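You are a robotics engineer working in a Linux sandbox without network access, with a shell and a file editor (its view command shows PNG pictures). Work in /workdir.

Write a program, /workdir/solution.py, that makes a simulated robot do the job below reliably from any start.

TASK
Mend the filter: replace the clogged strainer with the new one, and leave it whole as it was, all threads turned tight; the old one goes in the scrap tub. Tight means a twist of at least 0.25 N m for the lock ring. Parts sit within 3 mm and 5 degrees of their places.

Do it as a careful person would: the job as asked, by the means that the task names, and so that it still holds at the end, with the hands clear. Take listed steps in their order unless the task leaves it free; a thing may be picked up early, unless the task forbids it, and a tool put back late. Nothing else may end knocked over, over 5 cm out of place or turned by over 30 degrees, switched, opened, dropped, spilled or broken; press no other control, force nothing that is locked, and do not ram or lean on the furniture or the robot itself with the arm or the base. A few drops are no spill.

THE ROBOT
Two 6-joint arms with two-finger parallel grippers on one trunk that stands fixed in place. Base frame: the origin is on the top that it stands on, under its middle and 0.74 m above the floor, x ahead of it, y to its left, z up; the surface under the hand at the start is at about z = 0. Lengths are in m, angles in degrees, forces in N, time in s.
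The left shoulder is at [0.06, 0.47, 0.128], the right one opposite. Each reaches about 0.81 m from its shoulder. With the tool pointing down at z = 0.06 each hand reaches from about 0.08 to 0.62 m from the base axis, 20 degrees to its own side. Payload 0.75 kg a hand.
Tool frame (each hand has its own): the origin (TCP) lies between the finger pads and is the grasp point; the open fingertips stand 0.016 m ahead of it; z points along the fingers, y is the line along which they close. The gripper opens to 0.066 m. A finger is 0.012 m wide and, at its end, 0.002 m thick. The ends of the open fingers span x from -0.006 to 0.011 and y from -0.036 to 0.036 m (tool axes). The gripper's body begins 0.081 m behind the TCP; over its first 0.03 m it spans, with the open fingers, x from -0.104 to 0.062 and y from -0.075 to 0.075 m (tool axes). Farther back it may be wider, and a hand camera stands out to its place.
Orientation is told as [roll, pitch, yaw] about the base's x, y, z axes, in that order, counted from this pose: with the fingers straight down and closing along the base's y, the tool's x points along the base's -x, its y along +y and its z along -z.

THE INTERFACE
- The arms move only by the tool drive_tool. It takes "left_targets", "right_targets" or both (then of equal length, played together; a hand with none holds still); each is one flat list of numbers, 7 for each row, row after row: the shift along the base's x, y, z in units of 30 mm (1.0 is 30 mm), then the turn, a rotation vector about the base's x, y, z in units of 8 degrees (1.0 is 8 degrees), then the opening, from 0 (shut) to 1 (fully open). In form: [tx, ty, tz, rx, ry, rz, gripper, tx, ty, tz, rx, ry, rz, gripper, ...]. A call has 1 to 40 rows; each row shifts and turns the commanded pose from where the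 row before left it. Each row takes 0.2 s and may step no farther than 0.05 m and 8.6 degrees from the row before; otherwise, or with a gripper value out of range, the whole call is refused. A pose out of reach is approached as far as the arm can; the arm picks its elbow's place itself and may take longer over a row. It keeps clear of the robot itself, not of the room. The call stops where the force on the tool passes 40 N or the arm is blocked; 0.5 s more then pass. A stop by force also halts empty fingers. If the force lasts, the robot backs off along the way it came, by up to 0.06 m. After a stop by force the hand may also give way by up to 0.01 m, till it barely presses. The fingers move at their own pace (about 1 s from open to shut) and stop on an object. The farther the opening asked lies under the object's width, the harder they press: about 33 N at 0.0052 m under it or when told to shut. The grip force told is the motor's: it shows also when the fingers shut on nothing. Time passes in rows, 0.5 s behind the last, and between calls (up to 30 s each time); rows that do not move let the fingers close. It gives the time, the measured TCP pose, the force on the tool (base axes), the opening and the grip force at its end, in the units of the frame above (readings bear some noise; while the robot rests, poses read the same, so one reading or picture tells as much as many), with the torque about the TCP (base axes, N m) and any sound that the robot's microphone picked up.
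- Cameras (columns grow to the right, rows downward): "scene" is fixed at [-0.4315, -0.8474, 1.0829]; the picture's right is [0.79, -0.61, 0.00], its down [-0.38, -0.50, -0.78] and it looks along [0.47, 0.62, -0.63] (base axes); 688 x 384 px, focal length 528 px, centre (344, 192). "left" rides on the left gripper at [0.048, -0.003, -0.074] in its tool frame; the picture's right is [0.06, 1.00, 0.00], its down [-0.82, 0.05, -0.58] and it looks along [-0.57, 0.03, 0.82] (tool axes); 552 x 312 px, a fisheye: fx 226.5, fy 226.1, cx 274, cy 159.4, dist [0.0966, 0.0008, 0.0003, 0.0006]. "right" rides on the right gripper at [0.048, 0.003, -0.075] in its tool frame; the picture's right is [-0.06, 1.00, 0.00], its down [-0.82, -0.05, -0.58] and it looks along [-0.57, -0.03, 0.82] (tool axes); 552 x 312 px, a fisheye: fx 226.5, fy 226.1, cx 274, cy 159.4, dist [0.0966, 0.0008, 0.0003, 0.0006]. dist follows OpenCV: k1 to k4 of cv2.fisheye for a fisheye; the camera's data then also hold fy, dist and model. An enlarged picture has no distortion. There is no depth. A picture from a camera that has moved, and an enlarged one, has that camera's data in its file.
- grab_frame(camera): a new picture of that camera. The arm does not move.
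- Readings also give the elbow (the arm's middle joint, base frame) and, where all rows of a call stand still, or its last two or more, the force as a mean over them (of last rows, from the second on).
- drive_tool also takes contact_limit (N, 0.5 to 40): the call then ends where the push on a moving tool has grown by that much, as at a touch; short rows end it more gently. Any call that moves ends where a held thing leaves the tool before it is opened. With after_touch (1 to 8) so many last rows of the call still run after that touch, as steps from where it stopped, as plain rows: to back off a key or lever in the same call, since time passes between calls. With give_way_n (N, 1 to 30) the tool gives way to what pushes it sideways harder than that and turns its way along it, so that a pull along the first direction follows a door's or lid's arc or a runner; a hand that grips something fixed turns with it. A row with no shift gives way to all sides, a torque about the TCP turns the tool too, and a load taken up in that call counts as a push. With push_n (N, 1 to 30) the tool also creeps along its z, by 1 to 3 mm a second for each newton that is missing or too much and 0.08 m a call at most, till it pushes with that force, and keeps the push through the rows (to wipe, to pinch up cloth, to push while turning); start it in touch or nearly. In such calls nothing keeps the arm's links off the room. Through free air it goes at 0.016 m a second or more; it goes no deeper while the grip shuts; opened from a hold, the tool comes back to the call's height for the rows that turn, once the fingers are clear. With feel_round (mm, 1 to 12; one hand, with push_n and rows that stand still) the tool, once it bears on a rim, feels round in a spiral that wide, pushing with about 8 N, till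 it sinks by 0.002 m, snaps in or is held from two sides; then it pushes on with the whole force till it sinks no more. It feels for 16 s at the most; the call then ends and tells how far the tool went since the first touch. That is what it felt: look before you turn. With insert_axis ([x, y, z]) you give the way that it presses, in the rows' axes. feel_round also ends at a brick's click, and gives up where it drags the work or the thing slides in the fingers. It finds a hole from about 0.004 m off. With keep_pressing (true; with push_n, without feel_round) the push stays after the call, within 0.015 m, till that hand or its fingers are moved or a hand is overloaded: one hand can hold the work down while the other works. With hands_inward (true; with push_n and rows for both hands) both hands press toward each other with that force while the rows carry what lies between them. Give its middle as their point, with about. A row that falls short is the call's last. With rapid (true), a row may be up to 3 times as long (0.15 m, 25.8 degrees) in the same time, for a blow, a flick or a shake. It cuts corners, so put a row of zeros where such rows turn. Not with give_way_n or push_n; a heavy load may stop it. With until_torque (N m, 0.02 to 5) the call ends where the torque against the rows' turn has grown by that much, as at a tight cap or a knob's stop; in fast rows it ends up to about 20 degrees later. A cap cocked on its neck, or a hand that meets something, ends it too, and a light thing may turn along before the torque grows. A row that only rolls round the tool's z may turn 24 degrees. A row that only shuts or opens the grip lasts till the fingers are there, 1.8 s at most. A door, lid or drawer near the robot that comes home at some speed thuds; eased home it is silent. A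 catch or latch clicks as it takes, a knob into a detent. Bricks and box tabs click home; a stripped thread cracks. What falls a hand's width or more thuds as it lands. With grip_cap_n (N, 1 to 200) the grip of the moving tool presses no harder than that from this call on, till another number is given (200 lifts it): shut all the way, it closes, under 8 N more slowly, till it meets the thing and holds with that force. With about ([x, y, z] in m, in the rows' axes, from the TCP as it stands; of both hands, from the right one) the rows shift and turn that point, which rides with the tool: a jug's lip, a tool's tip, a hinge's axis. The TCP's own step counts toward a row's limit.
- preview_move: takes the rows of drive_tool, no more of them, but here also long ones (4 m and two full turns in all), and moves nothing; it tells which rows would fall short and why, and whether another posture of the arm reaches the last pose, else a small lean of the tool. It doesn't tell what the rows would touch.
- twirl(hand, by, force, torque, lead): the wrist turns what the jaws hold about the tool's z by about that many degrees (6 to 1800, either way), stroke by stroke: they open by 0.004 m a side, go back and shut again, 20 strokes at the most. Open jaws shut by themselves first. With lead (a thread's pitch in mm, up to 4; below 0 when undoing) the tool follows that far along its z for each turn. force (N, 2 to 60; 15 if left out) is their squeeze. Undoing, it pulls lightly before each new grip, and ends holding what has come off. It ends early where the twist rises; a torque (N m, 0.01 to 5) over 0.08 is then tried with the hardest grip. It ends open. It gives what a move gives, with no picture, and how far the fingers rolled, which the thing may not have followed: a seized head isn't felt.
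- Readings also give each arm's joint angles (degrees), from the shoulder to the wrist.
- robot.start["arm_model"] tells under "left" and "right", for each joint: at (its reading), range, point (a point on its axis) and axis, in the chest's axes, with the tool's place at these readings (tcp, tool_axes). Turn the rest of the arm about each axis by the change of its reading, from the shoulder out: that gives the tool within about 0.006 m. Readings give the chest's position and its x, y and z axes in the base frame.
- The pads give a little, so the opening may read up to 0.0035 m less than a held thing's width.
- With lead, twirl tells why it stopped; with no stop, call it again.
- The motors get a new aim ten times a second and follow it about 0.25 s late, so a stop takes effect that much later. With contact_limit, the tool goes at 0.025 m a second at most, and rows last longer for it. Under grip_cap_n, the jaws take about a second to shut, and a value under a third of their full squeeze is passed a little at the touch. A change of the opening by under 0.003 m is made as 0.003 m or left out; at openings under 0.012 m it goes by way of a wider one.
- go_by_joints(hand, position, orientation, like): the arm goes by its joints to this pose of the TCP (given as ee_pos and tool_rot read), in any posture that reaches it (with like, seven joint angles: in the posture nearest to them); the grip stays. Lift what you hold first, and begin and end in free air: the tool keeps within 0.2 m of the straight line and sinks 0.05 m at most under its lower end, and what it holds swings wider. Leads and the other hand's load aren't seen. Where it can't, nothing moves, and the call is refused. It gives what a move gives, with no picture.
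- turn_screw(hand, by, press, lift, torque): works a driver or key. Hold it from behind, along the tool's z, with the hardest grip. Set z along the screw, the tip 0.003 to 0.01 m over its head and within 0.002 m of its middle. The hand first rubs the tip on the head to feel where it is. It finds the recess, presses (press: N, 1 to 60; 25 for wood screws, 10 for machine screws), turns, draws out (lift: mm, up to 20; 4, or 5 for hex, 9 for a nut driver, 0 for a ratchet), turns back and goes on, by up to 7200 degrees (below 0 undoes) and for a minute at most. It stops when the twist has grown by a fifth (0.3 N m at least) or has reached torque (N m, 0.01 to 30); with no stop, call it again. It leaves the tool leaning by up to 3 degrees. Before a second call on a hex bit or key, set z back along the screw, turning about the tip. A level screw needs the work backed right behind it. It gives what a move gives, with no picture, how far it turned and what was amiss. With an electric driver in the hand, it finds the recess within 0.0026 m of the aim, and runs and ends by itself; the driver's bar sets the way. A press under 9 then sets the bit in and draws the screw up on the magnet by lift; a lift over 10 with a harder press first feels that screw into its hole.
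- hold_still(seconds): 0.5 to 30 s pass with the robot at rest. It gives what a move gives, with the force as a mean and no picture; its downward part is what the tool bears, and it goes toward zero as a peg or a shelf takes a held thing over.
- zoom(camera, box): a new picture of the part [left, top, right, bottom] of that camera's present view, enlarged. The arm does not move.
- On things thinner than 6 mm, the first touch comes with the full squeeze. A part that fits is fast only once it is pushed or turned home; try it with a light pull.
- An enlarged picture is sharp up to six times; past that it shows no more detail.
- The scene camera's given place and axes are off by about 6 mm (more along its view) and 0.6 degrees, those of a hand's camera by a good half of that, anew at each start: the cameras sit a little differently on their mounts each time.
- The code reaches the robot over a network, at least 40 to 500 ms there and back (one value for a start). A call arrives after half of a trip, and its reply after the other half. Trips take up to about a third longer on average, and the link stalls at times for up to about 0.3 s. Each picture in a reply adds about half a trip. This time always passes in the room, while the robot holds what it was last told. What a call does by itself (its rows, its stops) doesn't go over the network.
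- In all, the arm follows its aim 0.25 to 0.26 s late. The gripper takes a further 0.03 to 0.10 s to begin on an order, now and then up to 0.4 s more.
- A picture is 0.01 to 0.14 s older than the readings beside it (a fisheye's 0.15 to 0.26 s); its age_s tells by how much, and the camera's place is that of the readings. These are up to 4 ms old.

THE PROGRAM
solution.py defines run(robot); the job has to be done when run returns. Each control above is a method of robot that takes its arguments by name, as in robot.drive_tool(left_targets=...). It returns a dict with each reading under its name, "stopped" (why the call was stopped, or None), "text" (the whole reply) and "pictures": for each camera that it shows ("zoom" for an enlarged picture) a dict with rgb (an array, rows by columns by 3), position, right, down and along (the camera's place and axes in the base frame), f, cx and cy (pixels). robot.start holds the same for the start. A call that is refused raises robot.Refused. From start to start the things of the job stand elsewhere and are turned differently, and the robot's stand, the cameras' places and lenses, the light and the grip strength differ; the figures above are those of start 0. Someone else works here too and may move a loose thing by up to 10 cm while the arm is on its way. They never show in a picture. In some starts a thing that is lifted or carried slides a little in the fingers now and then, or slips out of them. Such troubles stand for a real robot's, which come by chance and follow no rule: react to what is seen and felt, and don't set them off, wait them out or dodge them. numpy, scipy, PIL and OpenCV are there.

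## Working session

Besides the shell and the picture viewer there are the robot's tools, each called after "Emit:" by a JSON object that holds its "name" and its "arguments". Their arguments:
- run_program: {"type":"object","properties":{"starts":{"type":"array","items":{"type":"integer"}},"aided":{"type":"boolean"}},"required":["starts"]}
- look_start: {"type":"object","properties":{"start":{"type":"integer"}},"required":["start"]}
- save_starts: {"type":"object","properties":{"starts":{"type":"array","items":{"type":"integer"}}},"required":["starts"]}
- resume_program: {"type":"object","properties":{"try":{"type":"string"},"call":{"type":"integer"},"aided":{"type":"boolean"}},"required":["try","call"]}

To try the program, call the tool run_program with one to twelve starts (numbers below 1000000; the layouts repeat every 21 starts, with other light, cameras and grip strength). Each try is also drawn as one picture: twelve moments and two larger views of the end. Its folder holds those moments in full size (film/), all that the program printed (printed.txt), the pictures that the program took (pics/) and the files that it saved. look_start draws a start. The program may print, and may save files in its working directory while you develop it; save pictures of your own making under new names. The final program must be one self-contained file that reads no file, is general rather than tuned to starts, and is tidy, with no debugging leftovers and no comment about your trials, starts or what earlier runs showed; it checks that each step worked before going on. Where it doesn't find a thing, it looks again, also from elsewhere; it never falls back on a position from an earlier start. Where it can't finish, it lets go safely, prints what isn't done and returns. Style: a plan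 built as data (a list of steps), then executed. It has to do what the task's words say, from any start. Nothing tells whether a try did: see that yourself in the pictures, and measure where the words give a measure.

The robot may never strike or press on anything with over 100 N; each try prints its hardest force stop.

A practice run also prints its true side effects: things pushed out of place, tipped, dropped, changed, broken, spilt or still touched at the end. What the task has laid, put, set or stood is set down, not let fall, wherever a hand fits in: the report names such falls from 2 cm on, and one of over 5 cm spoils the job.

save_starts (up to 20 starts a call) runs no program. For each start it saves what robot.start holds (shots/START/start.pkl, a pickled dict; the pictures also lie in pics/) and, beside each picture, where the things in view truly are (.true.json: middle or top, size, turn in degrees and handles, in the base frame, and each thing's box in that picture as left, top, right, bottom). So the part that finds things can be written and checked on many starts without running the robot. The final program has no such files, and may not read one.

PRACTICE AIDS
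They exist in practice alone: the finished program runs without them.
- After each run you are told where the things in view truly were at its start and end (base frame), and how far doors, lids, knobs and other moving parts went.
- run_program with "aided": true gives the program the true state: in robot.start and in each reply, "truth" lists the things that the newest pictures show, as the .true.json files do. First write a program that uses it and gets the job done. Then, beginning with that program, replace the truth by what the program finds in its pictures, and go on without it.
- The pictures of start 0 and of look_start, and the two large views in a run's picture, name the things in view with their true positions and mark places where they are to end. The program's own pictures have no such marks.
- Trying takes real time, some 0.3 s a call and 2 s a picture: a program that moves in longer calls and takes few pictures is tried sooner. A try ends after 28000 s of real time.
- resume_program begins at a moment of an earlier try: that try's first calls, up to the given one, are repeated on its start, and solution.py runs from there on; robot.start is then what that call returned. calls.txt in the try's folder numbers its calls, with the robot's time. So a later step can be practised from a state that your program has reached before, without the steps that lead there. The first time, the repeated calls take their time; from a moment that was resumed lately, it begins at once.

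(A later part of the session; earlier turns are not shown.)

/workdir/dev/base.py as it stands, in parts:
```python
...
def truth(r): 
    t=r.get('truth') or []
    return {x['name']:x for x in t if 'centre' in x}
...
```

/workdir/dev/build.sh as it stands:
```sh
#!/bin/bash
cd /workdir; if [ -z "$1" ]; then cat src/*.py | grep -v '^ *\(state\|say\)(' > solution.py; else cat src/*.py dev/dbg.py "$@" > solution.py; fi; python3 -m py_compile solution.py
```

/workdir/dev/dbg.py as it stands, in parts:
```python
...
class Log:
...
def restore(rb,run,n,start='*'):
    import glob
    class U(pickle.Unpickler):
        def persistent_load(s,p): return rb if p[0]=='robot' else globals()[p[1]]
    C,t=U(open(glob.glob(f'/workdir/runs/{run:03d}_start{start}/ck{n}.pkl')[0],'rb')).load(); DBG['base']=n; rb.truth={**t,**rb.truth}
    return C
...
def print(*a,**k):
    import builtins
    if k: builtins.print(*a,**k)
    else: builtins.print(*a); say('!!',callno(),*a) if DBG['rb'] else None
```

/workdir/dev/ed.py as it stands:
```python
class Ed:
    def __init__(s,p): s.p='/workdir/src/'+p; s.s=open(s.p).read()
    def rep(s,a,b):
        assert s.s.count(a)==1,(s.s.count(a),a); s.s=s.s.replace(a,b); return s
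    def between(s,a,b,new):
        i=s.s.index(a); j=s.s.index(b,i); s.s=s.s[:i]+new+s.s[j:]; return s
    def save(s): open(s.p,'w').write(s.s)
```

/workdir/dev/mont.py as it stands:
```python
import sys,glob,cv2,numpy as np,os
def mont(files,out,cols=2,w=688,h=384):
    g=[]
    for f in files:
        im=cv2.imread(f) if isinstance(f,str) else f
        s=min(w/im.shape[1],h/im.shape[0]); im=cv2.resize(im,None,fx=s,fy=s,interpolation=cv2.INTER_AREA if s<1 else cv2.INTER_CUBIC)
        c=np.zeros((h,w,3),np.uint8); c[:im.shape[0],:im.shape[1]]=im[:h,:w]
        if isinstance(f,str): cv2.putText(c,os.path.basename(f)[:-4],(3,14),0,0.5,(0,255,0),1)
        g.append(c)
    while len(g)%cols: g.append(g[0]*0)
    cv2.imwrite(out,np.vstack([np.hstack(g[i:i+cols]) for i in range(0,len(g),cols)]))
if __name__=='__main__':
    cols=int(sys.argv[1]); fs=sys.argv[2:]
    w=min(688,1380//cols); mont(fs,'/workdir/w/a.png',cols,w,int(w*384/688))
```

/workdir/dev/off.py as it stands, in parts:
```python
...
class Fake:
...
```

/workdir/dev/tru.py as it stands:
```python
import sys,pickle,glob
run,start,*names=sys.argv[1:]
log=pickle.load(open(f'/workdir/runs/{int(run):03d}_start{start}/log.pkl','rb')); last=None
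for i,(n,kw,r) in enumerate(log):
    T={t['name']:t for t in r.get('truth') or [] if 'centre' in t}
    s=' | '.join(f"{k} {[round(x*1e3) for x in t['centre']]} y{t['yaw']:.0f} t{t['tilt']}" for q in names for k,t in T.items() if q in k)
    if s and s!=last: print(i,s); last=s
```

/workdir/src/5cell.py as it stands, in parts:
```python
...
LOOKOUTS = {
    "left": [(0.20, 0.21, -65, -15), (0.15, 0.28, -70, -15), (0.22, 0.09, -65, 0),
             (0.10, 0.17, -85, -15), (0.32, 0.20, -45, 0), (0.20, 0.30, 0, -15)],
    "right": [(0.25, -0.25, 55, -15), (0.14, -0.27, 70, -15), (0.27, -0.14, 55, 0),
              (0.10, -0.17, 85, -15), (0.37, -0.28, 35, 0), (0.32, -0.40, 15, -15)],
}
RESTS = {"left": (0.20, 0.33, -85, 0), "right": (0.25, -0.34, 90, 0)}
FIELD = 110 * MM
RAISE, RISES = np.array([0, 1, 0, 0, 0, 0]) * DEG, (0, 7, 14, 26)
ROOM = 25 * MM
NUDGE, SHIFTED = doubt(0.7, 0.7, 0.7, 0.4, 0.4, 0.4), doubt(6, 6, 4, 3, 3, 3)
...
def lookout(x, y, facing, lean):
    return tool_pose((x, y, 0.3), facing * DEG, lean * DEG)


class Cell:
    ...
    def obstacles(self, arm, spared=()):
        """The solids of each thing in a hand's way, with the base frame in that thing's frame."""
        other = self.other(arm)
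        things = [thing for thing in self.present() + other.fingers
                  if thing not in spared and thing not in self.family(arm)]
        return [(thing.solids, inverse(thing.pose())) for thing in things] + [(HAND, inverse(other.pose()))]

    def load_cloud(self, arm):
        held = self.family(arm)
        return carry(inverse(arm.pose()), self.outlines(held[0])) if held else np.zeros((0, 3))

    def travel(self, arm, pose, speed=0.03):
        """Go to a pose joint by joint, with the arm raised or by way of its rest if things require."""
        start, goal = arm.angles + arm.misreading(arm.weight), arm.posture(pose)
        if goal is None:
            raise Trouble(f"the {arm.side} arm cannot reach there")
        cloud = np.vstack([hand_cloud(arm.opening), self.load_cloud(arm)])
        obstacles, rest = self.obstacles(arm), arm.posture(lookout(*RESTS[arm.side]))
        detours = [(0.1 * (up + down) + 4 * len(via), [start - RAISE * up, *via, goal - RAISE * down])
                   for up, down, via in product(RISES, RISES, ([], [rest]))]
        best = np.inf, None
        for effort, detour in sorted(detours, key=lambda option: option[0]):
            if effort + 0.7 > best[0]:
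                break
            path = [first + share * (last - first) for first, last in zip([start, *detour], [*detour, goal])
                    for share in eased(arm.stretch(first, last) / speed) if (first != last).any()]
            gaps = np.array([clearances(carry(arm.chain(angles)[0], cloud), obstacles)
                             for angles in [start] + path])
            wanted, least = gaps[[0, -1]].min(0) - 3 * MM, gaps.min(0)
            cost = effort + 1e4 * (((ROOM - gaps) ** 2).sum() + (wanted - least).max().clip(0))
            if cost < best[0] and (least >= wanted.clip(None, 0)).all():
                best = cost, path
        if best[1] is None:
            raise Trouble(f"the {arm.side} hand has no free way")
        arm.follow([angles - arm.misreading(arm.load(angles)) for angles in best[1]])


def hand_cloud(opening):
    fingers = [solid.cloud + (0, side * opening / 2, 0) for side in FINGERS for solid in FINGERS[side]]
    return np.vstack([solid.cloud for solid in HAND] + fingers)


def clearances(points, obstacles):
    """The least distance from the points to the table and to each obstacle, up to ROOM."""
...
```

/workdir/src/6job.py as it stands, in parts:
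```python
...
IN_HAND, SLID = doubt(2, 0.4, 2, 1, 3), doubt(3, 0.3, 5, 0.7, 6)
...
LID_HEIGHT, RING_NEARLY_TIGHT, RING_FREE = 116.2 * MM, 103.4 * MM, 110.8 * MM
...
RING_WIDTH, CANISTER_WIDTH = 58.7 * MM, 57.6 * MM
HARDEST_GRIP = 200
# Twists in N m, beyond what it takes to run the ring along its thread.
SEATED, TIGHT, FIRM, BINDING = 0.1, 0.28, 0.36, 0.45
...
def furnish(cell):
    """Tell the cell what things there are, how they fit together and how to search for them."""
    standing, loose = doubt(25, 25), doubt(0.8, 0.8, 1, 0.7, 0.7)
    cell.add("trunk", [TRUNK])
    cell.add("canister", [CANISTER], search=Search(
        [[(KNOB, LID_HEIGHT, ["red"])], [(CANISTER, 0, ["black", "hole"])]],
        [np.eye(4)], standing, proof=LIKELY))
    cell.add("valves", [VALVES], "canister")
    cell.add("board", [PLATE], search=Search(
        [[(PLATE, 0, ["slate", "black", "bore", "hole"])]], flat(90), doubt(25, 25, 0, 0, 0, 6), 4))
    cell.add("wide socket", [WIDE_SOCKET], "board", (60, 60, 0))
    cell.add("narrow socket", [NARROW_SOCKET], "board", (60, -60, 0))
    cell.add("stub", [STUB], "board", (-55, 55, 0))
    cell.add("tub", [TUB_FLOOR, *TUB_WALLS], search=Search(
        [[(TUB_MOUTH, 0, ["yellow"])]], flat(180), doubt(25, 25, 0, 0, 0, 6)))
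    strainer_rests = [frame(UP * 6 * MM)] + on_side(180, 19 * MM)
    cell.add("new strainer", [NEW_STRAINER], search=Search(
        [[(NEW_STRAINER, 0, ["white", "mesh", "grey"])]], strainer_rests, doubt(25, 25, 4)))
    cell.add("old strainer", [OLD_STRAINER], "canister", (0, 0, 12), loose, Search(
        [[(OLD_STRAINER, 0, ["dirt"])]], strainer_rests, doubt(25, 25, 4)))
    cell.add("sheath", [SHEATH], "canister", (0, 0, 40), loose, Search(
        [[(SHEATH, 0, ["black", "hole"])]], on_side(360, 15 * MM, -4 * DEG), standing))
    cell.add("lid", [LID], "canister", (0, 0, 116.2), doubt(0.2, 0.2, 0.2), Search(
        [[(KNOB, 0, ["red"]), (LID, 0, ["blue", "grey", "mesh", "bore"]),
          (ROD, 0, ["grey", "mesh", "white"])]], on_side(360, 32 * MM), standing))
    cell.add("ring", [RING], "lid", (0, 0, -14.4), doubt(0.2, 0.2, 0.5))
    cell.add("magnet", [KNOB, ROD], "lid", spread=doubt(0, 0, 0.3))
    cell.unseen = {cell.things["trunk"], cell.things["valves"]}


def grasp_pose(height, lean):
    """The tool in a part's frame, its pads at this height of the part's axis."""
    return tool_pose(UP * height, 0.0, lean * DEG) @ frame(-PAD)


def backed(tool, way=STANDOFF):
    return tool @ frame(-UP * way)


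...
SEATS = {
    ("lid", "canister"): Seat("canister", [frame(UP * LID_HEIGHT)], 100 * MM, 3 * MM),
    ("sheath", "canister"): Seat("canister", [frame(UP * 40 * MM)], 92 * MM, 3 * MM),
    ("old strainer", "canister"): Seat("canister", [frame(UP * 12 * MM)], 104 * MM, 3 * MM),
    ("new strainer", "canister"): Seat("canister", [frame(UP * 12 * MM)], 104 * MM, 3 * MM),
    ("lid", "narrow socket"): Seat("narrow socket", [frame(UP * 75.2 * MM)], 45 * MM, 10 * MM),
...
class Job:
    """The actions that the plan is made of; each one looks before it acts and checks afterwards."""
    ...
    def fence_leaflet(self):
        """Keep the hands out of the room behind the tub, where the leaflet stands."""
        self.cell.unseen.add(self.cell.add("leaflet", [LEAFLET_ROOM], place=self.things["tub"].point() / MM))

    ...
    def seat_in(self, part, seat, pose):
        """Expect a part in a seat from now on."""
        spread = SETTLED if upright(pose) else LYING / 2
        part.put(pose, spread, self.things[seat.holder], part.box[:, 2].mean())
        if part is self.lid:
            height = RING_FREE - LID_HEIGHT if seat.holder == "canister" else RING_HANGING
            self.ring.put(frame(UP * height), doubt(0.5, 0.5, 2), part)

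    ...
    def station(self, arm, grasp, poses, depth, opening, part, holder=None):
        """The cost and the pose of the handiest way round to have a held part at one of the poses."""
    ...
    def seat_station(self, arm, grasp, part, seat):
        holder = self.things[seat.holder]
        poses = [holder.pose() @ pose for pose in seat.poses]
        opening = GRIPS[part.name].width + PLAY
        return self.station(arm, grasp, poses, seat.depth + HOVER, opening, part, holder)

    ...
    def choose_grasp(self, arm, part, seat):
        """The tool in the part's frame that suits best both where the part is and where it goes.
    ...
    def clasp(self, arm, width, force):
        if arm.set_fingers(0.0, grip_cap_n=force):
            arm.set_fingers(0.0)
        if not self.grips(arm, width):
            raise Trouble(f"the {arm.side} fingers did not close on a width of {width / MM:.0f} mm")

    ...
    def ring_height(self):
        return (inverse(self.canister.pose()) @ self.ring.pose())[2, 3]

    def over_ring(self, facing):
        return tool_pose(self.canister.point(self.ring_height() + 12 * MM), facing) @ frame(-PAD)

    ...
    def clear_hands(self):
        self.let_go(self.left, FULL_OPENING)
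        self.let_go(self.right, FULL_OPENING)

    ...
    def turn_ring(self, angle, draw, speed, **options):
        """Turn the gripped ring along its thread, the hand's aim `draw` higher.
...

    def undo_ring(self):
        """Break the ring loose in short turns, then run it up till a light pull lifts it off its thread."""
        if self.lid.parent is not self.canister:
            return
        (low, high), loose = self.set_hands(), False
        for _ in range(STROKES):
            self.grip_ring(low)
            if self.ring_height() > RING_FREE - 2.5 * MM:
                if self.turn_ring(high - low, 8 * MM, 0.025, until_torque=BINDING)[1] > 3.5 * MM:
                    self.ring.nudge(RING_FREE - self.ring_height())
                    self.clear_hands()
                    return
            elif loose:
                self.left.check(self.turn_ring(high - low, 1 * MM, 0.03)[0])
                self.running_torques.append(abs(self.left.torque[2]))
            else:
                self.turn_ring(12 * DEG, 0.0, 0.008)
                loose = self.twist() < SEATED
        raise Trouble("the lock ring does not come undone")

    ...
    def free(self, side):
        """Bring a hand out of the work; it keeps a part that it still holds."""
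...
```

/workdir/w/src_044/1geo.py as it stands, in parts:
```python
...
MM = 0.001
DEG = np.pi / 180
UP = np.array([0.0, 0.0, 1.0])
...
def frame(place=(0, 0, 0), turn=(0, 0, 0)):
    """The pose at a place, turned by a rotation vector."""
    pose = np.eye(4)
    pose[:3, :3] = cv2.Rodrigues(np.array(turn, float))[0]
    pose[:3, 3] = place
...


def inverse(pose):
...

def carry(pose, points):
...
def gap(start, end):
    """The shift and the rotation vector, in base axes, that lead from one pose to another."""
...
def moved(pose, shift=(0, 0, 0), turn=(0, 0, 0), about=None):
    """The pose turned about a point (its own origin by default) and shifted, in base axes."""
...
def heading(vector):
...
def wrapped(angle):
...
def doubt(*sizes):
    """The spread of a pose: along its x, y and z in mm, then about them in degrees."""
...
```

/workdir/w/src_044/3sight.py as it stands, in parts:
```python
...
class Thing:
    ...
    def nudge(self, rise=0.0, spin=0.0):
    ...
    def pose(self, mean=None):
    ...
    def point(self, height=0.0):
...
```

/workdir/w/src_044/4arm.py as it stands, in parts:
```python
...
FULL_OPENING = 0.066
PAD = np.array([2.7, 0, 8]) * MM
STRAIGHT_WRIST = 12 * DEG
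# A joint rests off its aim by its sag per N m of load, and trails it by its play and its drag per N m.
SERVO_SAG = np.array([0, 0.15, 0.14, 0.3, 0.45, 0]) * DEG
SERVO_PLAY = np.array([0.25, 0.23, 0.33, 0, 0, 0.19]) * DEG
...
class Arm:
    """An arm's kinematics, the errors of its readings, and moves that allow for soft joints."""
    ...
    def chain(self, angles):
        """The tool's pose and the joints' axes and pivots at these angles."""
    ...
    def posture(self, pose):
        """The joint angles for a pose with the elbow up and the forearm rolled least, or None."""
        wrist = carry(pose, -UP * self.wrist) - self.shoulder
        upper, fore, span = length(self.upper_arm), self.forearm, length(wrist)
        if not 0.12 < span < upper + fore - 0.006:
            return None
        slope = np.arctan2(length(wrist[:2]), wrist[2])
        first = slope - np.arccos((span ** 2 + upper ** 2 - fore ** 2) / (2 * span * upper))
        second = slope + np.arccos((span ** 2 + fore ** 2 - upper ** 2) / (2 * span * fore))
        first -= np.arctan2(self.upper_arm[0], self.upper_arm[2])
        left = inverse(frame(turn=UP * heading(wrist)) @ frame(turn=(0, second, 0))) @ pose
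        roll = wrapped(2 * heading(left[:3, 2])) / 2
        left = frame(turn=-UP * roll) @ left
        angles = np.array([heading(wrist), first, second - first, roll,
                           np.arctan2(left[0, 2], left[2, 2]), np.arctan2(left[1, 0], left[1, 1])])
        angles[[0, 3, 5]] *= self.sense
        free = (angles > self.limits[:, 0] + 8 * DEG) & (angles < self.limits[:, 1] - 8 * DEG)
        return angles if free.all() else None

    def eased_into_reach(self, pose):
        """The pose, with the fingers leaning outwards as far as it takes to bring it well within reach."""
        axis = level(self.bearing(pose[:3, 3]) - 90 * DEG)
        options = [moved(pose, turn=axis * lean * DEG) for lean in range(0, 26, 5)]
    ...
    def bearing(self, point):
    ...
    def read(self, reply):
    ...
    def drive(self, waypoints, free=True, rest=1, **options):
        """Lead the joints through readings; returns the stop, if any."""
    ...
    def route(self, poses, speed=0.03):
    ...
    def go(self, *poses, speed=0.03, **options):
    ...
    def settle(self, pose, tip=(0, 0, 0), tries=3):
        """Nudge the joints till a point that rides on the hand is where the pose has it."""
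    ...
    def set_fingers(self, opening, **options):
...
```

```bash
cd /workdir && grep CKPT runs/045_start48/out.txt | head -3; cat > dev/e23.py <<'E'
def run(robot):
    rb=Log(robot); DBG['rb']=rb; DBG['save']=False
    J,_=restore(rb,45,CK,48); L=J.left
    def ring():
        rb.grab_frame(camera='scene'); t=rb.truth['lock ring']; return t['yaw'],t['centre'][2]*1e3
    class Stop(Exception): pass
    def exp(self):
        high=heading(-L.pose()[:3,0]); res={}
        for n in range(N):
            for v in VARS:
                if n or v!=VARS[0]:
                    L.set_fingers(FULL_OPENING); f=high-(30+25*(n%4))*DEG-35*DEG
                    L.go(J.over_ring(f)); L.settle(J.over_ring(f),PAD,tries=2); J.clasp(L,RING_WIDTH,200)
                    rest=L.pose()[2,3]
                    up=J.turn_ring(35*DEG,8*MM,0.025,until_torque=BINDING)[1]
                else: up=7.5*MM
                if 'low' in v:
                    L.go(moved(L.pose(),-UP*(up-1.5*MM)),speed=0.008,free=False)
                a=ring()
                if 'soft' in v: L.set_fingers(0.0,grip_cap_n=6,rest=3)
                if 'turn' in v:
                    g=L.pose(); goal=moved(g,turn=-g[:3,2]*16*DEG,about=carry(g,PAD))
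                    L.grip=1.0; L.drive(L.route([goal],0.012),free=False)
                else: L.set_fingers(FULL_OPENING)
                b=ring()
                res.setdefault(v,[]).append(f"{wrapped((b[0]-a[0])*DEG)/DEG:.0f}({a[1]:.0f})")
        for v in res: print(v,*res[v])
        raise Stop
    Job.clear_hands=exp
    try: J.undo_ring()
    except Stop: pass
    except Exception: print(traceback.format_exc())
    rb.save()
E
ck=$(grep CKPT runs/045_start48/out.txt | sed -n 2p | awk '{print $NF}'); printf "CK=$ck;N=10;VARS=['now','soft','low','lowsoft','turn']\n" >> dev/e23.py; dev/build.sh dev/e23.py; echo $ck
```

```text
CKPT  call 0
CKPT  call 22
CKPT recover call 140
22
```

Emit:
{"name": "resume_program", "arguments": {"try": "045_start48", "call": 22, "aided": true}}

```text
start 48: the program ran to its end; ended at 744 s after 591 calls; force stops 0; side effects: mf pot is still touched; picture: runs/050_start48/film.png
truly, at the start (base frame, m): filter canister middle [0.199, 0.03, 0.058], turned -88.0 degrees; strainer middle [0.103, -0.276, 0.069], turned -33.0 degrees; filter lid middle [0.199, 0.03, 0.136], turned -88.0 degrees; lock ring middle [0.199, 0.03, 0.112], turned -88.0 degrees; red magnet middle [0.199, 0.03, 0.111], turned -88.0 degrees; scrap tub top [0.122, 0.223, 0.004], turned -89.0 degrees; leaflet middle [0.403, 0.369, 0.133], turned -89.0 degrees; scrap tub middle [0.122, 0.223, 0.025], turned -89.0 degrees; service board middle [0.147, -0.25, 0.027], turned -81.0 degrees
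truly, at the end (base frame, m): filter canister middle [0.195, 0.031, 0.058], turned -82.0 degrees; strainer middle [0.103, -0.276, 0.069], turned -33.0 degrees; filter lid middle [0.195, 0.03, 0.136], turned -40.0 degrees; lock ring middle [0.195, 0.031, 0.121], turned 165.0 degrees; red magnet middle [0.195, 0.03, 0.111], turned -40.0 degrees; scrap tub top [0.122, 0.223, 0.004], turned -89.0 degrees; scrap tub middle [0.122, 0.223, 0.025], turned -89.0 degrees; service board middle [0.147, -0.25, 0.027], turned -81.0 degrees; leaflet middle [0.403, 0.369, 0.133], turned -89.0 degrees
now 0(128) -10(127) 0(129) -2(126) 1(129) -1(129) 1(126) -1(128) 3(129) -1(128)
soft 1(128) 1(127) 0(128) 1(129) -1(130) 0(130) -14(127) 0(129) 3(129) 2(129)
low 0(121) -4(124) -6(124) 0(124) 0(124) 0(122) -1(126) -4(125) 6(125) 3(124)
lowsoft 0(124) 0(123) 0(125) 0(123) -2(124) 0(124) 0(125) 0(125) 0(125) 0(123)
turn -1(129) 0(128) 4(129) -1(130) -3(129) -2(128) 0(131) 1(129) 2(128) -2(129)
```

```bash
cd /workdir && python3 - <<'E'
s=open('dev/e23.py').read()
s=s.replace("""                a=ring()
                if 'soft' in v: L.set_fingers(0.0,grip_cap_n=6,rest=3)
""","""                if 'down' in v:
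                    if 'pre' in v: L.set_fingers(0.0,grip_cap_n=6,rest=3)
                    J.turn_ring(8*DEG,-up-1*MM,0.008)
                a=ring()
                if 'soft' in v: L.set_fingers(0.0,grip_cap_n=6,rest=3)
""").replace("N=10;VARS=['now','soft','low','lowsoft','turn']","N=18;VARS=['lowsoft','down','predown']")
s=s.replace("""({a[1]:.0f})")""","""({a[1]-121:.0f},{b[1]-121:.0f})")""")
open('dev/e23.py','w').write(s)
E
dev/build.sh dev/e23.py
```

```text
(no output)
```

Emit:
{"name": "resume_program", "arguments": {"try": "045_start48", "call": 22, "aided": true}}

```text
start 48: the program ran to its end; ended at 875 s after 716 calls; force stops 0; side effects: mf pot is still touched; mf ring is still touched; picture: runs/051_start48/film.png
truly, at the start (base frame, m): filter canister middle [0.199, 0.03, 0.058], turned -88.0 degrees; strainer middle [0.103, -0.276, 0.069], turned -33.0 degrees; filter lid middle [0.199, 0.03, 0.136], turned -88.0 degrees; lock ring middle [0.199, 0.03, 0.112], turned -88.0 degrees; red magnet middle [0.199, 0.03, 0.111], turned -88.0 degrees; scrap tub top [0.122, 0.223, 0.004], turned -89.0 degrees; leaflet middle [0.403, 0.369, 0.133], turned -89.0 degrees; scrap tub middle [0.122, 0.223, 0.025], turned -89.0 degrees; service board middle [0.147, -0.25, 0.027], turned -81.0 degrees
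truly, at the end (base frame, m): filter canister middle [0.195, 0.027, 0.058], turned -61.0 degrees; strainer middle [0.103, -0.276, 0.069], turned -33.0 degrees; filter lid middle [0.194, 0.027, 0.136], turned -15.0 degrees; lock ring middle [0.195, 0.027, 0.122], turned -105.0 degrees; red magnet middle [0.194, 0.026, 0.112], turned -15.0 degrees; scrap tub top [0.122, 0.223, 0.004], turned -89.0 degrees; scrap tub middle [0.122, 0.223, 0.025], turned -89.0 degrees; service board middle [0.147, -0.25, 0.027], turned -81.0 degrees; leaflet middle [0.403, 0.369, 0.133], turned -89.0 degrees
lowsoft 0(0,0) 0(2,0) 0(4,0) 0(1,0) 0(4,0) 0(2,0) -1(4,0) 1(4,0) -1(0,0) 0(3,0) 0(2,0) 0(2,0) 0(2,0) 0(2,0) 1(3,0) -5(4,0) 0(4,0) 0(1,0)
down -1(1,0) 0(0,0) 0(0,0) 0(1,1) 0(0,0) 0(0,0) 0(0,0) -1(0,0) 0(0,0) 0(0,0) 0(0,0) 0(0,0) 0(0,0) 0(0,0) 0(0,0) 0(0,0) 0(0,0) 1(1,0)
predown 0(0,0) 0(0,0) 0(0,0) 0(1,1) 0(0,0) 0(0,0) 0(0,0) 0(0,0) 0(0,0) 0(0,0) 0(1,0) 0(1,1) 0(0,0) 0(0,0) 0(1,0) 0(2,0) 0(0,0) 3(5,1)
```

```bash
cd /workdir; grep -n "turned\|stopped" runs/051_start48/out.txt | awk '{print $1,$3,$5,$7}' | tr '\n' ';' | cut -c1-3500; echo; python3 dev/tru.py 51 48 canister | awk '{print $1,$7}' | uniq -f1 | tr '\n' ';'
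```

```text
13:[53] 11.9 0.0 -0.01;16:[59] 139.6 1.0 0.00;19:[67] 140.0 1.1 -0.05;22:[74] 139.6 1.2 -0.02;25:[82] 140.0 1.2 -0.03;28:[91] 139.7 1.2 -0.01;31:[98] 140.1 1.2 -0.01;34:[106] 139.5 1.0 0.02;37:[115] 139.3 6.7 -0.05;38:[128] 34.6 7.6 -0.06;39:[130] 5.9 -7.7 0.59;40:[140] 34.6 8.1 -0.05;41:[143] 7.4 -8.9 0.11;42:[152] 34.7 8.1 -0.02;43:[162] 34.9 7.7 -0.05;44:[164] 6.1 -7.8 0.56;45:[173] 34.6 7.4 -0.06;46:[176] 7.4 -8.0 0.10;47:[187] 35.0 6.8 -0.06;48:[198] 34.5 6.5 -0.06;49:[200] 5.9 -6.3 0.62;50:[209] 34.6 5.8 -0.05;51:[212] 6.9 -6.6 0.06;52:[223] 34.7 0.6 0.02;53:[235] 34.8 0.2 0.01;54:[236] 8.0 -0.2 0.01;55:[247] 35.1 7.2 -0.02;56:[250] 7.7 -7.2 -0.01;57:[260] 34.9 8.5 -0.08;58:[270] 34.7 7.6 -0.03;59:[272] 6.5 -7.5 0.31;60:[281] 34.8 7.5 -0.05;61:[284] 7.4 -7.8 0.28;62:[294] 34.7 7.1 -0.05;63:[304] 34.7 7.5 -0.04;64:[306] 6.0 -7.6 0.77;65:[315] 34.7 7.3 -0.04;66:[318] 7.0 -8.3 0.24;67:[328] 34.9 7.8 -0.06;68:[338] 34.7 6.3 -0.04;69:[340] 6.5 -6.5 0.61;70:[349] 34.5 5.6 -0.03;71:[351] 7.2 -6.3 0.18;72:[362] 34.8 5.5 -0.03;73:[372] 34.8 5.8 -0.05;74:[374] 7.4 -5.4 -0.02;75:[383] 34.9 6.7 -0.01;76:[386] 7.6 -7.7 0.08;77:[396] 34.5 6.4 -0.06;78:[408] 34.7 6.7 -0.01;79:[410] 5.1 -7.2 0.78;80:[419] 34.7 8.5 -0.03;81:[422] 7.4 -8.4 0.17;82:[433] 34.7 8.1 -0.05;83:[444] 35.0 6.7 -0.07;84:[446] 6.3 -6.8 0.43;85:[455] 34.7 6.7 -0.02;86:[458] 7.2 -7.0 0.17;87:[467] 34.3 7.0 -0.04;88:[477] 34.8 5.6 -0.07;89:[478] 5.3 -5.4 0.77;90:[489] 35.0 6.1 -0.04;91:[492] 7.8 -6.1 -0.06;92:[501] 34.0 0.3 -0.01;93:[511] 33.9 0.4 0.02;94:[512] 8.0 0.1 -0.05;95:[521] 34.7 7.4 -0.01;96:[524] 7.5 -7.7 -0.02;97:[533] 35.1 7.3 -0.05;98:[543] 34.7 7.7 -0.07;99:[545] 6.0 -7.8 0.71;100:[554] 34.8 7.2 -0.02;101:[557] 7.2 -7.4 0.32;102:[566] 34.5 7.5 -0.04;103:[576] 34.6 6.8 -0.04;104:[578]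 5.6 -6.6 0.78;105:[587] 34.6 7.4 -0.05;106:[590] 6.6 -7.8 0.21;107:[599] 34.5 6.6 -0.08;108:[610] 34.7 6.8 -0.05;109:[612] 6.2 -6.7 0.58;110:[621] 34.4 -0.2 0.03;111:[623] 7.7 0.3 -0.03;112:[633] 34.9 7.5 -0.06;113:[645] 35.0 6.5 -0.07;114:[647] 7.3 -6.8 0.18;115:[657] 34.6 6.9 -0.02;116:[660] 7.8 -5.7 -0.07;117:[670] 34.9 6.5 -0.04;118:[681] 34.8 7.6 -0.02;119:[683] 5.9 -8.1 0.61;120:[694] 34.9 7.4 -0.05;121:[697] 6.8 -7.5 0.27;122:[708] 35.0 0.2 0.00;123:[720] 34.3 0.2 -0.03;124:[721] 7.2 0.1 -0.08;125:[732] 35.3 6.4 -0.05;126:[735] 7.9 -4.5 -0.03;

0 y-88;31 y-87;84 y-86;108 y-82;118 y-81;142 y-77;178 y-74;199 y-75;201 y-74;205 y-75;210 y-74;211 y-75;213 y-74;214 y-75;220 y-74;223 y-75;230 y-74;284 y-72;364 y-73;374 y-72;388 y-70;456 y-68;556 y-67;575 y-68;577 y-67;607 y-68;625 y-65;648 y-64;661 y-60;663 y-61;670 y-60;710 y-61;
```

```bash
cd /workdir; cd dev && python3 - <<'E'
from ed import Ed
Ed('6job.py').rep('''                if self.turn_ring(high - low, 8 * MM, 0.025, until_torque=BINDING)[1] > 3.5 * MM:
                    self.ring.nudge(RING_FREE - self.ring_height())
                    self.clear_hands()
''','''                rise = self.turn_ring(high - low, 8 * MM, 0.025, until_torque=BINDING)[1]
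                if rise > 3.5 * MM:
                    self.rest_ring(rise)
                    self.clear_hands()
''').rep('''    def undo_ring(self):
''','''    def rest_ring(self, rise):
        """Lower the freed ring and ease the grip: one that is dropped may spin and catch its thread."""
        self.left.go(moved(self.left.pose(), -UP * rise), speed=0.008, free=False)
        self.left.set_fingers(0.0, grip_cap_n=LIGHT_GRIP, rest=3)
        self.ring.nudge(RING_FREE - self.ring_height())

    def undo_ring(self):
''').rep('''HARDEST_GRIP = 200
''','''LIGHT_GRIP, HARDEST_GRIP = 6, 200
''').save()
E
cd /workdir; cat > dev/e23.py <<'E'
def run(robot):
    rb=Log(robot); DBG['rb']=rb; DBG['save']=False
    J,_=restore(rb,45,22,48); L=J.left
    def ring():
        rb.grab_frame(camera='scene'); t=rb.truth['lock ring']; return t['yaw'],t['centre'][2]*1e3
    class Stop(Exception): pass
    _rest=Job.rest_ring
    def exp(self,up):
        high=heading(-L.pose()[:3,0]); res={}
        for n in range(N):
            for v in VARS:
                if v=='rest': _rest(J,up)
                a=ring(); L.set_fingers(FULL_OPENING); b=ring()
                f=high-(60+20*(n%4))*DEG
                L.go(J.over_ring(f)); L.settle(J.over_ring(f),PAD,tries=2); J.clasp(L,RING_WIDTH,6); c=ring(); J.clasp(L,RING_WIDTH,200)
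                g=L.pose(); L.go(moved(g,UP*7*MM),speed=0.008,free=False); d=ring()
                k=0
                up=J.turn_ring((50+n)*DEG,3*MM,0.025,until_torque=BINDING)[1]; up=gap(g,L.pose())[2]-0.4*MM
                while up<3.5*MM and k<4:
                    k+=1; L.set_fingers(FULL_OPENING); L.go(J.over_ring(f)); L.settle(J.over_ring(f),PAD,tries=2); J.clasp(L,RING_WIDTH,200)
                    up=J.turn_ring(55*DEG,8*MM,0.025,until_torque=BINDING)[1]
                w=lambda p,q: wrapped((q[0]-p[0])*DEG)/DEG
                res.setdefault(v,[]).append(f"[h{a[1]-121:.0f} {w(a,b):.0f} {w(b,c):.0f} {'ok' if d[1]>123.5 else 'CAUGHT'+str(k)}]")
        for v in res: print(v,*res[v])
        raise Stop
    Job.rest_ring=exp
    try: J.undo_ring()
    except Stop: pass
    except Exception: print(traceback.format_exc())
    rb.save()
N=14;VARS=['rest','now','rest']
E
dev/build.sh dev/e23.py
```

```text
(no output)
```

Emit:
{"name": "resume_program", "arguments": {"try": "045_start48", "call": 22, "aided": true}}

```text
start 48: the program ran to its end; ended at 851 s after 708 calls; force stops 0; side effects: mf pot is still touched; mf ring is still touched; picture: runs/052_start48/film.png
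truly, at the start (base frame, m): filter canister middle [0.199, 0.03, 0.058], turned -88.0 degrees; strainer middle [0.103, -0.276, 0.069], turned -33.0 degrees; filter lid middle [0.199, 0.03, 0.136], turned -88.0 degrees; lock ring middle [0.199, 0.03, 0.112], turned -88.0 degrees; red magnet middle [0.199, 0.03, 0.111], turned -88.0 degrees; scrap tub top [0.122, 0.223, 0.004], turned -89.0 degrees; leaflet middle [0.403, 0.369, 0.133], turned -89.0 degrees; scrap tub middle [0.122, 0.223, 0.025], turned -89.0 degrees; service board middle [0.147, -0.25, 0.027], turned -81.0 degrees
truly, at the end (base frame, m): filter canister middle [0.196, 0.029, 0.058], turned -83.0 degrees; strainer middle [0.103, -0.276, 0.069], turned -33.0 degrees; filter lid middle [0.196, 0.029, 0.136], turned 12.0 degrees; lock ring middle [0.196, 0.029, 0.126], turned -119.0 degrees; red magnet middle [0.196, 0.029, 0.111], turned 12.0 degrees; scrap tub top [0.122, 0.223, 0.004], turned -89.0 degrees; scrap tub middle [0.122, 0.223, 0.025], turned -89.0 degrees; service board middle [0.147, -0.25, 0.027], turned -81.0 degrees; leaflet middle [0.403, 0.369, 0.133], turned -89.0 degrees
rest [h0 0 0 ok] [h0 0 0 ok] [h0 0 0 ok] [h0 0 0 ok] [h4 -4 0 ok] [h0 0 -1 ok] [h0 0 0 ok] [h0 0 0 ok] [h3 7 0 ok] [h3 30 0 ok] [h6 2 -1 ok] [h0 0 0 ok] [h2 1 -1 CAUGHT0] [h1 0 -1 ok] [h2 1 -1 ok] [h1 0 -14 CAUGHT1] [h5 5 0 ok] [h3 10 0 ok] [h0 0 -3 CAUGHT0] [h0 0 -1 ok] [h0 0 -9 CAUGHT0] [h0 0 0 ok] [h2 1 -1 ok] [h1 0 -2 ok] [h0 0 0 ok] [h0 0 0 ok] [h3 1 0 ok] [h0 0 -1 CAUGHT0]
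now [h9 0 0 ok] [h9 -1 0 ok] [h9 0 0 ok] [h9 -1 0 CAUGHT0] [h10 1 0 ok] [h9 -9 -1 ok] [h3 -1 -2 ok] [h10 3 -4 CAUGHT0] [h8 0 0 ok] [h5 1 -2 ok] [h5 -2 -14 ok] [h9 -2 -9 CAUGHT0] [h7 -1 -9 CAUGHT1] [h8 3 -1 ok]
```

```bash
cd /workdir; cat w/t6.py; cat dev/off.py
```

```text
import sys; sys.path.insert(0,'dev'); sys.path.insert(0,'w')
from off import *
def load(s):
    T={}
    for f in glob.glob(f'shots/{s}/pics/*.true.json'):
        for t in json.load(open(f))['things']:
            if 'centre' in t: T[t['name']]=t
    return T
F=Fake('runs/018_start1')
def desc(A,tool): 
    q=A.posture(tool); return f"f{np.degrees(heading(tool[:3,1]))-90:.0f} l{np.degrees(np.arccos(-tool[2,2])):.0f}"
for s in map(int,sys.argv[1:]):
    T=load(s); J=Job(F); C=J.cell; th=J.things; C.missing=set(); t0=time.time()
    c=T.get('filter canister',T.get('red magnet')); th['canister'].put(frame([*c['centre'][:2],0]),doubt(1,1))
    b=T['service board']; th['board'].put(frame([*b['centre'][:2],0],UP*(b['yaw']+90)*DEG),doubt(1,1))
    b=T['scrap tub']; th['tub'].put(frame([*b['centre'][:2],0],UP*(b['yaw'])*DEG),doubt(1,1))
    b=T['strainer']; th['new strainer'].put(frame(b['centre'],UP*(b['yaw']+90)*DEG)@frame(turn=(0,b['tilt']*DEG,0))@frame(-UP*.06),doubt(1,1))
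    out=[]
    if os.environ.get("FENCE"): J.fence_leaflet()
    cost,p=J.station(J.right,grasp_pose(.083,85),[th['canister'].pose()],0,.066,th['canister']); out.append(f"hold {cost:.1f} {desc(J.right,p@grasp_pose(.083,85)) if p is not None else ''}")
    out.append(f"turn {J.left.awkwardness(tool_pose(th['canister'].point(.18),J.left.bearing(th['canister'].point()))):.1f}")
    for act,*a in [x for st in PLAN for x in st.actions]:
        if act is Job.stand_up and not upright(th[a[1]].pose()): act,a=Job.move,a+['board']
        if act is Job.move:
            A,part,seat=C.arms[a[0]],th[a[1]],SEATS[a[1],a[2]]
            try:
                g,g0=J.choose_grasp(A,part,seat); cost,p=J.seat_station(A,g0,part,seat)
                c0=J.station(A,g,[part.pose()],J.depth_of(part),GRIPS[part.name].width+PLAY,part)[0] if upright(part.pose()) else A.awkwardness(part.pose()@g)
                out.append(f"{a[1][:3]} {desc(A,part.pose()@g)} {c0:.0f}>{cost:.0f}")
            except Trouble as e: out.append(f'{a[1]} NONE')
            part.put(seat.poses[0] if a[2]!='board' or p is None else inverse(th['board'].pose())@p,doubt(1,1),th[seat.holder]); out[-1]+=' '+desc(A,p@g0)+str((part.base[:2,3]*1e3).round()) if a[2]=='board' and p is not None else ''
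            if a[1]=='lid': J.ring.put(frame(UP*(RING_HANGING if a[2]!='canister' else -.0054)),doubt(1),part)
    print(s,' | '.join(out),f'{time.time()-t0:.1f}s')
import sys,glob,os; sys.path.insert(0,'/workdir/dev')
from mont import mont
exec(''.join(open(f).read() for f in sorted(glob.glob('/workdir/src/*.py'))+['/workdir/dev/dbg.py']))
del print
def say(*a): print(*a)
DBG['save']=False
def loadpic(f):
    p=json.load(open(f[:-4]+'.json')); p['rgb']=cv2.imread(f)[:,:,::-1].copy(); return p
class Fake:
    def __init__(s,run):
        s.log=pickle.load(open(run+'/log.pkl','rb')); s.start=dict(s.log[0][2]); s.start['pictures']={c:loadpic(f'{run}/pics/000_{c}.png') for c in ('left','right','scene')}
        files=sorted(glob.glob(run+'/pics/*.png'))[3:]; s.shots=[]; last=dict(s.log[0][2]); k=0
        for i,(n,kw,d) in enumerate(s.log[1:],1):
            last={**last,**d}
            if n in('zoom','grab_frame'): s.shots.append(dict(file=files[k],h=kw['camera'],r=last,call=i)); k+=1
        s.truth={t['name']:t for t in s.log[0][2].get('truth',[]) if 'centre' in t}
class Replay:
    """plays a run's logged replies from a call on"""
    class Refused(Exception): pass
    def __init__(s,run,call):
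        s.F=Fake(run); s.i=call; s.start=s.F.start; s.files={x['call']:x['file'] for x in s.F.shots}
    def __getattr__(s,n):
        def g(**kw):
            s.i+=1; name,kw0,r=s.F.log[s.i]
            if name!=n: raise EOFError(f'diverged at {s.i}: {name} logged, {n} asked')
            r=dict(r)
            if n in('zoom','grab_frame'): r['pictures']={'zoom' if n=='zoom' else kw0['camera']:loadpic(s.files[s.i])}
            return r
        return g
def replay(run,start,call):
    rb=Log(Replay(f'/workdir/runs/{run:03d}_start{start}',call)); DBG['rb']=rb; return restore(rb,run,call,start)
def loadrec(path):
    class U(pickle.Unpickler):
        def persistent_load(s,p): return None if p[0]=='robot' else globals()[p[1]]
    npic,belief,arm,things,others,good,tries,truth=U(open(path,'rb')).load()
    f=sorted(glob.glob(os.path.dirname(path)+'/pics/*.png'))[3:][npic-1]
    return belief,View(loadpic(f)),arm,things,others,good,tries,truth
```

```bash
cd /workdir/dev && python3 - <<'E'
from ed import Ed
Ed('4arm.py').rep('''        free = (angles > self.limits[:, 0] + 8 * DEG) & (angles < self.limits[:, 1] - 8 * DEG)
        return angles if free.all() else None
''','''        free = (angles > self.limits[:, 0] + 8 * DEG) & (angles < self.limits[:, 1] - 8 * DEG)
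        return angles if free.all() and self.elbow(angles)[1] < ELBOW_LIMIT else None

    def elbow(self, angles):
        return self.chain(angles)[2][2]
''').rep('''STRAIGHT_WRIST = 12 * DEG
''','''STRAIGHT_WRIST = 12 * DEG
ELBOW_LIMIT = 0.552  # y; a wall runs along the left end of the table
''').save()
Ed('5cell.py').rep('''RAISE, RISES = np.array([0, 1, 0, 0, 0, 0]) * DEG, (0, 7, 14, 26)
''','''# The joints that can raise a hand on its way, with their costs, and by how many degrees.
LIFTERS, RISES = {1: 0.0, 2: 1.0}, (0, 7, 14, 26)
''').between('''        detours = [(0.1 * (up + down)''','''        best = np.inf, None
''','''        detours = []
        for joint, up, down, via in product(LIFTERS, RISES, RISES, ([], [rest])):
            lift = np.eye(6)[joint] * DEG
            effort = LIFTERS[joint] + 0.1 * (up + down) + 4 * len(via)
            detours.append((effort, [start - lift * up, *via, goal - lift * down]))
''').rep('''            gaps = np.array([clearances(carry(arm.chain(angles)[0], cloud), obstacles)
''','''            sideways = [arm.elbow(angles)[1] for angles in [start] + path]
            if max(sideways) > max(sideways[0], ELBOW_LIMIT):
                continue
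            gaps = np.array([clearances(carry(arm.chain(angles)[0], cloud), obstacles)
''').save()
E
cd /workdir; sed -n '/def travel/,/arm.follow/p' src/5cell.py
cat > w/t7.py <<'E'
import sys; sys.path.insert(0,'dev'); sys.path.insert(0,'w')
from off import *
import off
def load(s):
    T={}
    for f in glob.glob(f'shots/{s}/pics/*.true.json'):
        for t in json.load(open(f))['things']:
            if 'centre' in t: T[t['name']]=t
    return T
F=Fake('runs/018_start1')
def put(A,q): A.angles=np.array(q); A.known={}; A.weight=A.load(A.angles)
out=[]
def follow(A,path):
    cloud=np.vstack([hand_cloud(A.opening),C.load_cloud(A)]); ob=C.obstacles(A)
    g=min(clearances(carry(A.chain(q)[0],cloud),ob).min() for q in path); y=max(A.elbow(q)[1] for q in path)
    out.append(f"{g*1e3:.0f}/{y*1e3-500:.0f}/{len(path)}"); put(A,path[-1])
Arm.follow=follow
def trav(A,p):
    try: C.travel(A,p)
    except Trouble as e: out.append('FAIL:'+str(e)[-8:]); q=A.posture(p); q is not None and put(A,q)
for s in map(int,sys.argv[1:]):
    T=load(s); J=Job(F); C=J.cell; th=J.things; C.missing=set(); t0=time.time(); out=[]; L,R=J.left,J.right
    c=T.get('filter canister',T.get('red magnet')); th['canister'].put(frame([*c['centre'][:2],0]),doubt(1,1))
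    b=T['service board']; th['board'].put(frame([*b['centre'][:2],0],UP*(b['yaw']+90)*DEG),doubt(1,1))
    b=T['scrap tub']; th['tub'].put(frame([*b['centre'][:2],0],UP*(b['yaw'])*DEG),doubt(1,1))
    b=T['strainer']; th['new strainer'].put(frame(b['centre'],UP*(b['yaw']+90)*DEG)@frame(turn=(0,b['tilt']*DEG,0))@frame(-UP*.06),doubt(1,1))
    put(R,R.posture(lookout(*RESTS['right']))); put(L,L.posture(lookout(*LOOKOUTS['left'][0]))); rest=lookout(*RESTS['left'])
    J.fence_leaflet(); trav(L,rest)
    g=grasp_pose(.083,85); cost,p=J.station(R,g,[th['canister'].pose()],0,.066,th['canister']); put(R,R.posture(p@g))
    low=heading(-R.pose()[:3,2])+48*DEG; trav(L,L.eased_into_reach(backed(J.over_ring(low)))); put(L,L.posture(L.eased_into_reach(backed(J.over_ring(min(low+140*DEG,L.bearing(th['canister'].point())+155*DEG)))))); trav(L,rest)
    put(R,R.posture(lookout(*RESTS['right'])))
    for n,h in (('lid','narrow socket'),('sheath','wide socket')): J.seat_in(th[n],SEATS[n,h],SEATS[n,h].poses[0])
    part,seat=th['old strainer'],SEATS['old strainer','tub']; out.append('|')
    gg=J.choose_grasp(L,part,seat)
    if not gg: print(s,'NO GRASP'); continue
    g,g0=gg; trav(L,L.eased_into_reach(backed(part.pose()@g))); tool=part.pose()@g
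    put(L,L.posture(tool)); part.put(inverse(L.pose())@part.pose()@g@inverse(g0),IN_HAND,L); L.opening=.036
    put(L,L.posture(moved(tool,UP*.116))); cost,p=J.seat_station(L,g0,part,seat)
    trav(L,moved(p,UP*.127)@g0); put(L,L.posture(p@g0)); J.seat_in(part,seat,inverse(th['tub'].pose())@p); L.opening=.055; y=L.elbow(L.angles)[1]
    put(L,L.posture(L.eased_into_reach(backed(p@g0)))); trav(L,rest); out.append(f'| lean {np.degrees(np.arccos(-g0[2,2])):.0f} cost {cost:.0f} y{y*1e3:.0f} |')
    for pl in LOOKOUTS['left']: trav(L,lookout(*pl))
    trav(L,rest)
    print(s,*out,f'{time.time()-t0:.0f}s')
E
(python3 w/t7.py 0 1 2 3 4 5 6 7 8 9 > w/o1.txt 2>&1 &); python3 w/t7.py 10 11 12 13 14 15 16 17 18 19 > w/o2.txt 2>&1; sleep 8; cat w/o1.txt w/o2.txt
```

```text
    def travel(self, arm, pose, speed=0.03):
        """Go to a pose joint by joint, with the arm raised or by way of its rest if things require."""
        start, goal = arm.angles + arm.misreading(arm.weight), arm.posture(pose)
        if goal is None:
            raise Trouble(f"the {arm.side} arm cannot reach there")
        cloud = np.vstack([hand_cloud(arm.opening), self.load_cloud(arm)])
        obstacles, rest = self.obstacles(arm), arm.posture(lookout(*RESTS[arm.side]))
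        detours = []
        for joint, up, down, via in product(LIFTERS, RISES, RISES, ([], [rest])):
            lift = np.eye(6)[joint] * DEG
            effort = LIFTERS[joint] + 0.1 * (up + down) + 4 * len(via)
            detours.append((effort, [start - lift * up, *via, goal - lift * down]))
        best = np.inf, None
        for effort, detour in sorted(detours, key=lambda option: option[0]):
            if effort + 0.7 > best[0]:
                break
            path = [first + share * (last - first) for first, last in zip([start, *detour], [*detour, goal])
                    for share in eased(arm.stretch(first, last) / speed) if (first != last).any()]
            sideways = [arm.elbow(angles)[1] for angles in [start] + path]
            if max(sideways) > max(sideways[0], ELBOW_LIMIT):
                continue
            gaps = np.array([clearances(carry(arm.chain(angles)[0], cloud), obstacles)
                             for angles in [start] + path])
            wanted, least = gaps[[0, -1]].min(0) - 3 * MM, gaps.min(0)
            cost = effort + 1e4 * (((ROOM - gaps) ** 2).sum() + (wanted - least).max().clip(0))
            if cost < best[0] and (least >= wanted.clip(None, 0)).all():
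                best = cost, path
        if best[1] is None:
            raise Trouble(f"the {arm.side} hand has no free way")
        arm.follow([angles - arm.misreading(arm.load(angles)) for angles in best[1]])
0 25/35/7 12/30/17 12/35/40 | 22/34/34 25/43/27 25/35/12 | lean 85 cost 4 y410 | 25/27/7 25/-1/4 25/-11/9 25/-91/7 9/-65/12 21/-5/12 25/35/17 4s
1 25/35/7 12/28/15 12/35/39 | 25/34/36 24/43/26 25/35/11 | lean 85 cost 5 y398 | 25/27/7 25/-1/4 25/-11/9 25/-91/7 25/-91/10 25/-5/9 25/35/17 4s
2 25/35/7 12/28/16 12/35/35 | 25/33/35 25/-15/26 25/35/10 | lean 85 cost 4 y409 | 25/27/7 25/-1/4 25/-11/9 25/-91/7 25/-91/10 25/-5/9 25/35/17 4s
3 25/35/7 12/28/15 12/35/39 | 24/33/35 25/33/26 25/35/11 | lean 85 cost 4 y392 | 25/27/7 25/-1/4 25/-11/9 25/-91/7 21/-91/10 25/-5/9 25/35/17 4s
4 25/35/7 12/28/15 12/35/37 | 25/33/34 24/8/24 25/35/11 | lean 85 cost 4 y404 | 25/27/7 25/-1/4 25/-11/9 25/-91/7 25/-91/10 25/-5/9 25/35/17 4s
5 25/35/7 12/28/14 12/35/38 | 25/34/36 25/46/26 25/35/10 | lean 85 cost 4 y410 | 25/27/7 25/-1/4 25/-11/9 25/-91/7 25/-91/10 25/-5/9 25/35/17 4s
6 25/35/7 12/29/17 12/35/40 | 17/35/47 25/33/26 25/35/12 | lean 85 cost 4 y381 | 25/27/7 25/-1/4 25/-11/9 25/-91/7 9/-65/12 21/-5/12 25/35/17 7s
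7 25/35/7 12/26/18 13/35/36 | 25/33/34 18/-57/24 25/35/11 | lean 85 cost 4 y392 | 25/27/7 25/-1/4 25/-11/9 25/-91/7 25/-91/10 25/-5/9 25/35/17 4s
8 25/35/7 12/28/15 12/35/35 | 25/34/37 25/33/26 25/35/10 | lean 85 cost 4 y411 | 25/27/7 25/-1/4 25/-11/9 25/-91/7 25/-91/10 25/-5/9 25/35/17 4s
9 25/35/7 12/28/15 12/35/38 | 25/34/36 25/41/26 25/35/11 | lean 85 cost 4 y402 | 25/27/7 25/-1/4 25/-11/9 25/-91/7 25/-91/10 25/-5/9 25/35/17 4s
10 25/35/7 12/28/18 13/35/35 | 24/33/35 25/-46/25 25/35/13 | lean 85 cost 4 y368 | 25/27/7 25/-1/4 25/-11/9 25/-91/7 9/-65/12 21/-5/12 25/35/17 5s
11 25/35/7 12/28/16 12/35/40 | 25/34/35 25/28/26 25/35/11 | lean 85 cost 4 y389 | 25/27/7 25/-1/4 25/-11/9 25/-91/7 21/-91/10 25/-5/9 25/35/17 4s
12 25/35/7 12/29/14 12/35/40 | 23/34/36 24/48/27 25/35/11 | lean 85 cost 6 y420 | 25/27/7 25/-1/4 25/-11/9 25/-91/7 18/-91/10 23/-5/9 25/35/17 4s
13 25/35/7 12/30/17 12/35/40 | 25/34/36 25/43/26 25/35/12 | lean 85 cost 4 y399 | 25/27/7 25/-1/4 25/-11/9 25/-91/7 9/-65/12 21/-5/12 25/35/17 5s
14 25/35/7 12/27/15 12/35/37 | 25/34/40 25/18/26 25/35/10 | lean 85 cost 4 y418 | 25/27/7 25/-1/4 25/-11/9 25/-91/7 25/-91/10 25/-5/9 25/35/17 4s
15 25/35/7 12/28/14 12/35/38 | 25/34/36 25/22/27 25/35/28 | lean 85 cost 5 y460 | 25/27/7 25/-1/4 25/-11/9 25/-91/7 25/-91/10 25/-5/9 25/35/17 4s
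16 25/35/7 12/28/17 13/35/37 | 25/33/34 19/-32/25 25/35/12 | lean 85 cost 4 y363 | 25/27/7 25/-1/4 25/-11/9 25/-91/7 25/-91/10 25/-5/9 25/35/17 4s
17 25/35/7 12/28/16 12/35/37 | 23/33/35 25/-7/24 25/35/11 | lean 85 cost 4 y409 | 25/27/7 25/-1/4 25/-11/9 25/-91/7 25/-91/10 25/-5/9 25/35/17 4s
18 25/35/7 12/27/17 13/35/37 | 25/33/34 21/-36/25 25/35/12 | lean 85 cost 4 y364 | 25/27/7 25/-1/4 25/-11/9 25/-91/7 25/-91/10 25/-5/9 25/35/17 4s
19 25/35/7 12/30/17 12/35/40 | 25/48/39 17/29/26 25/35/11 | lean 85 cost 5 y410 | 25/27/7 25/-1/4 25/-11/9 25/-91/7 21/-91/10 25/-5/9 25/35/17 5s
```

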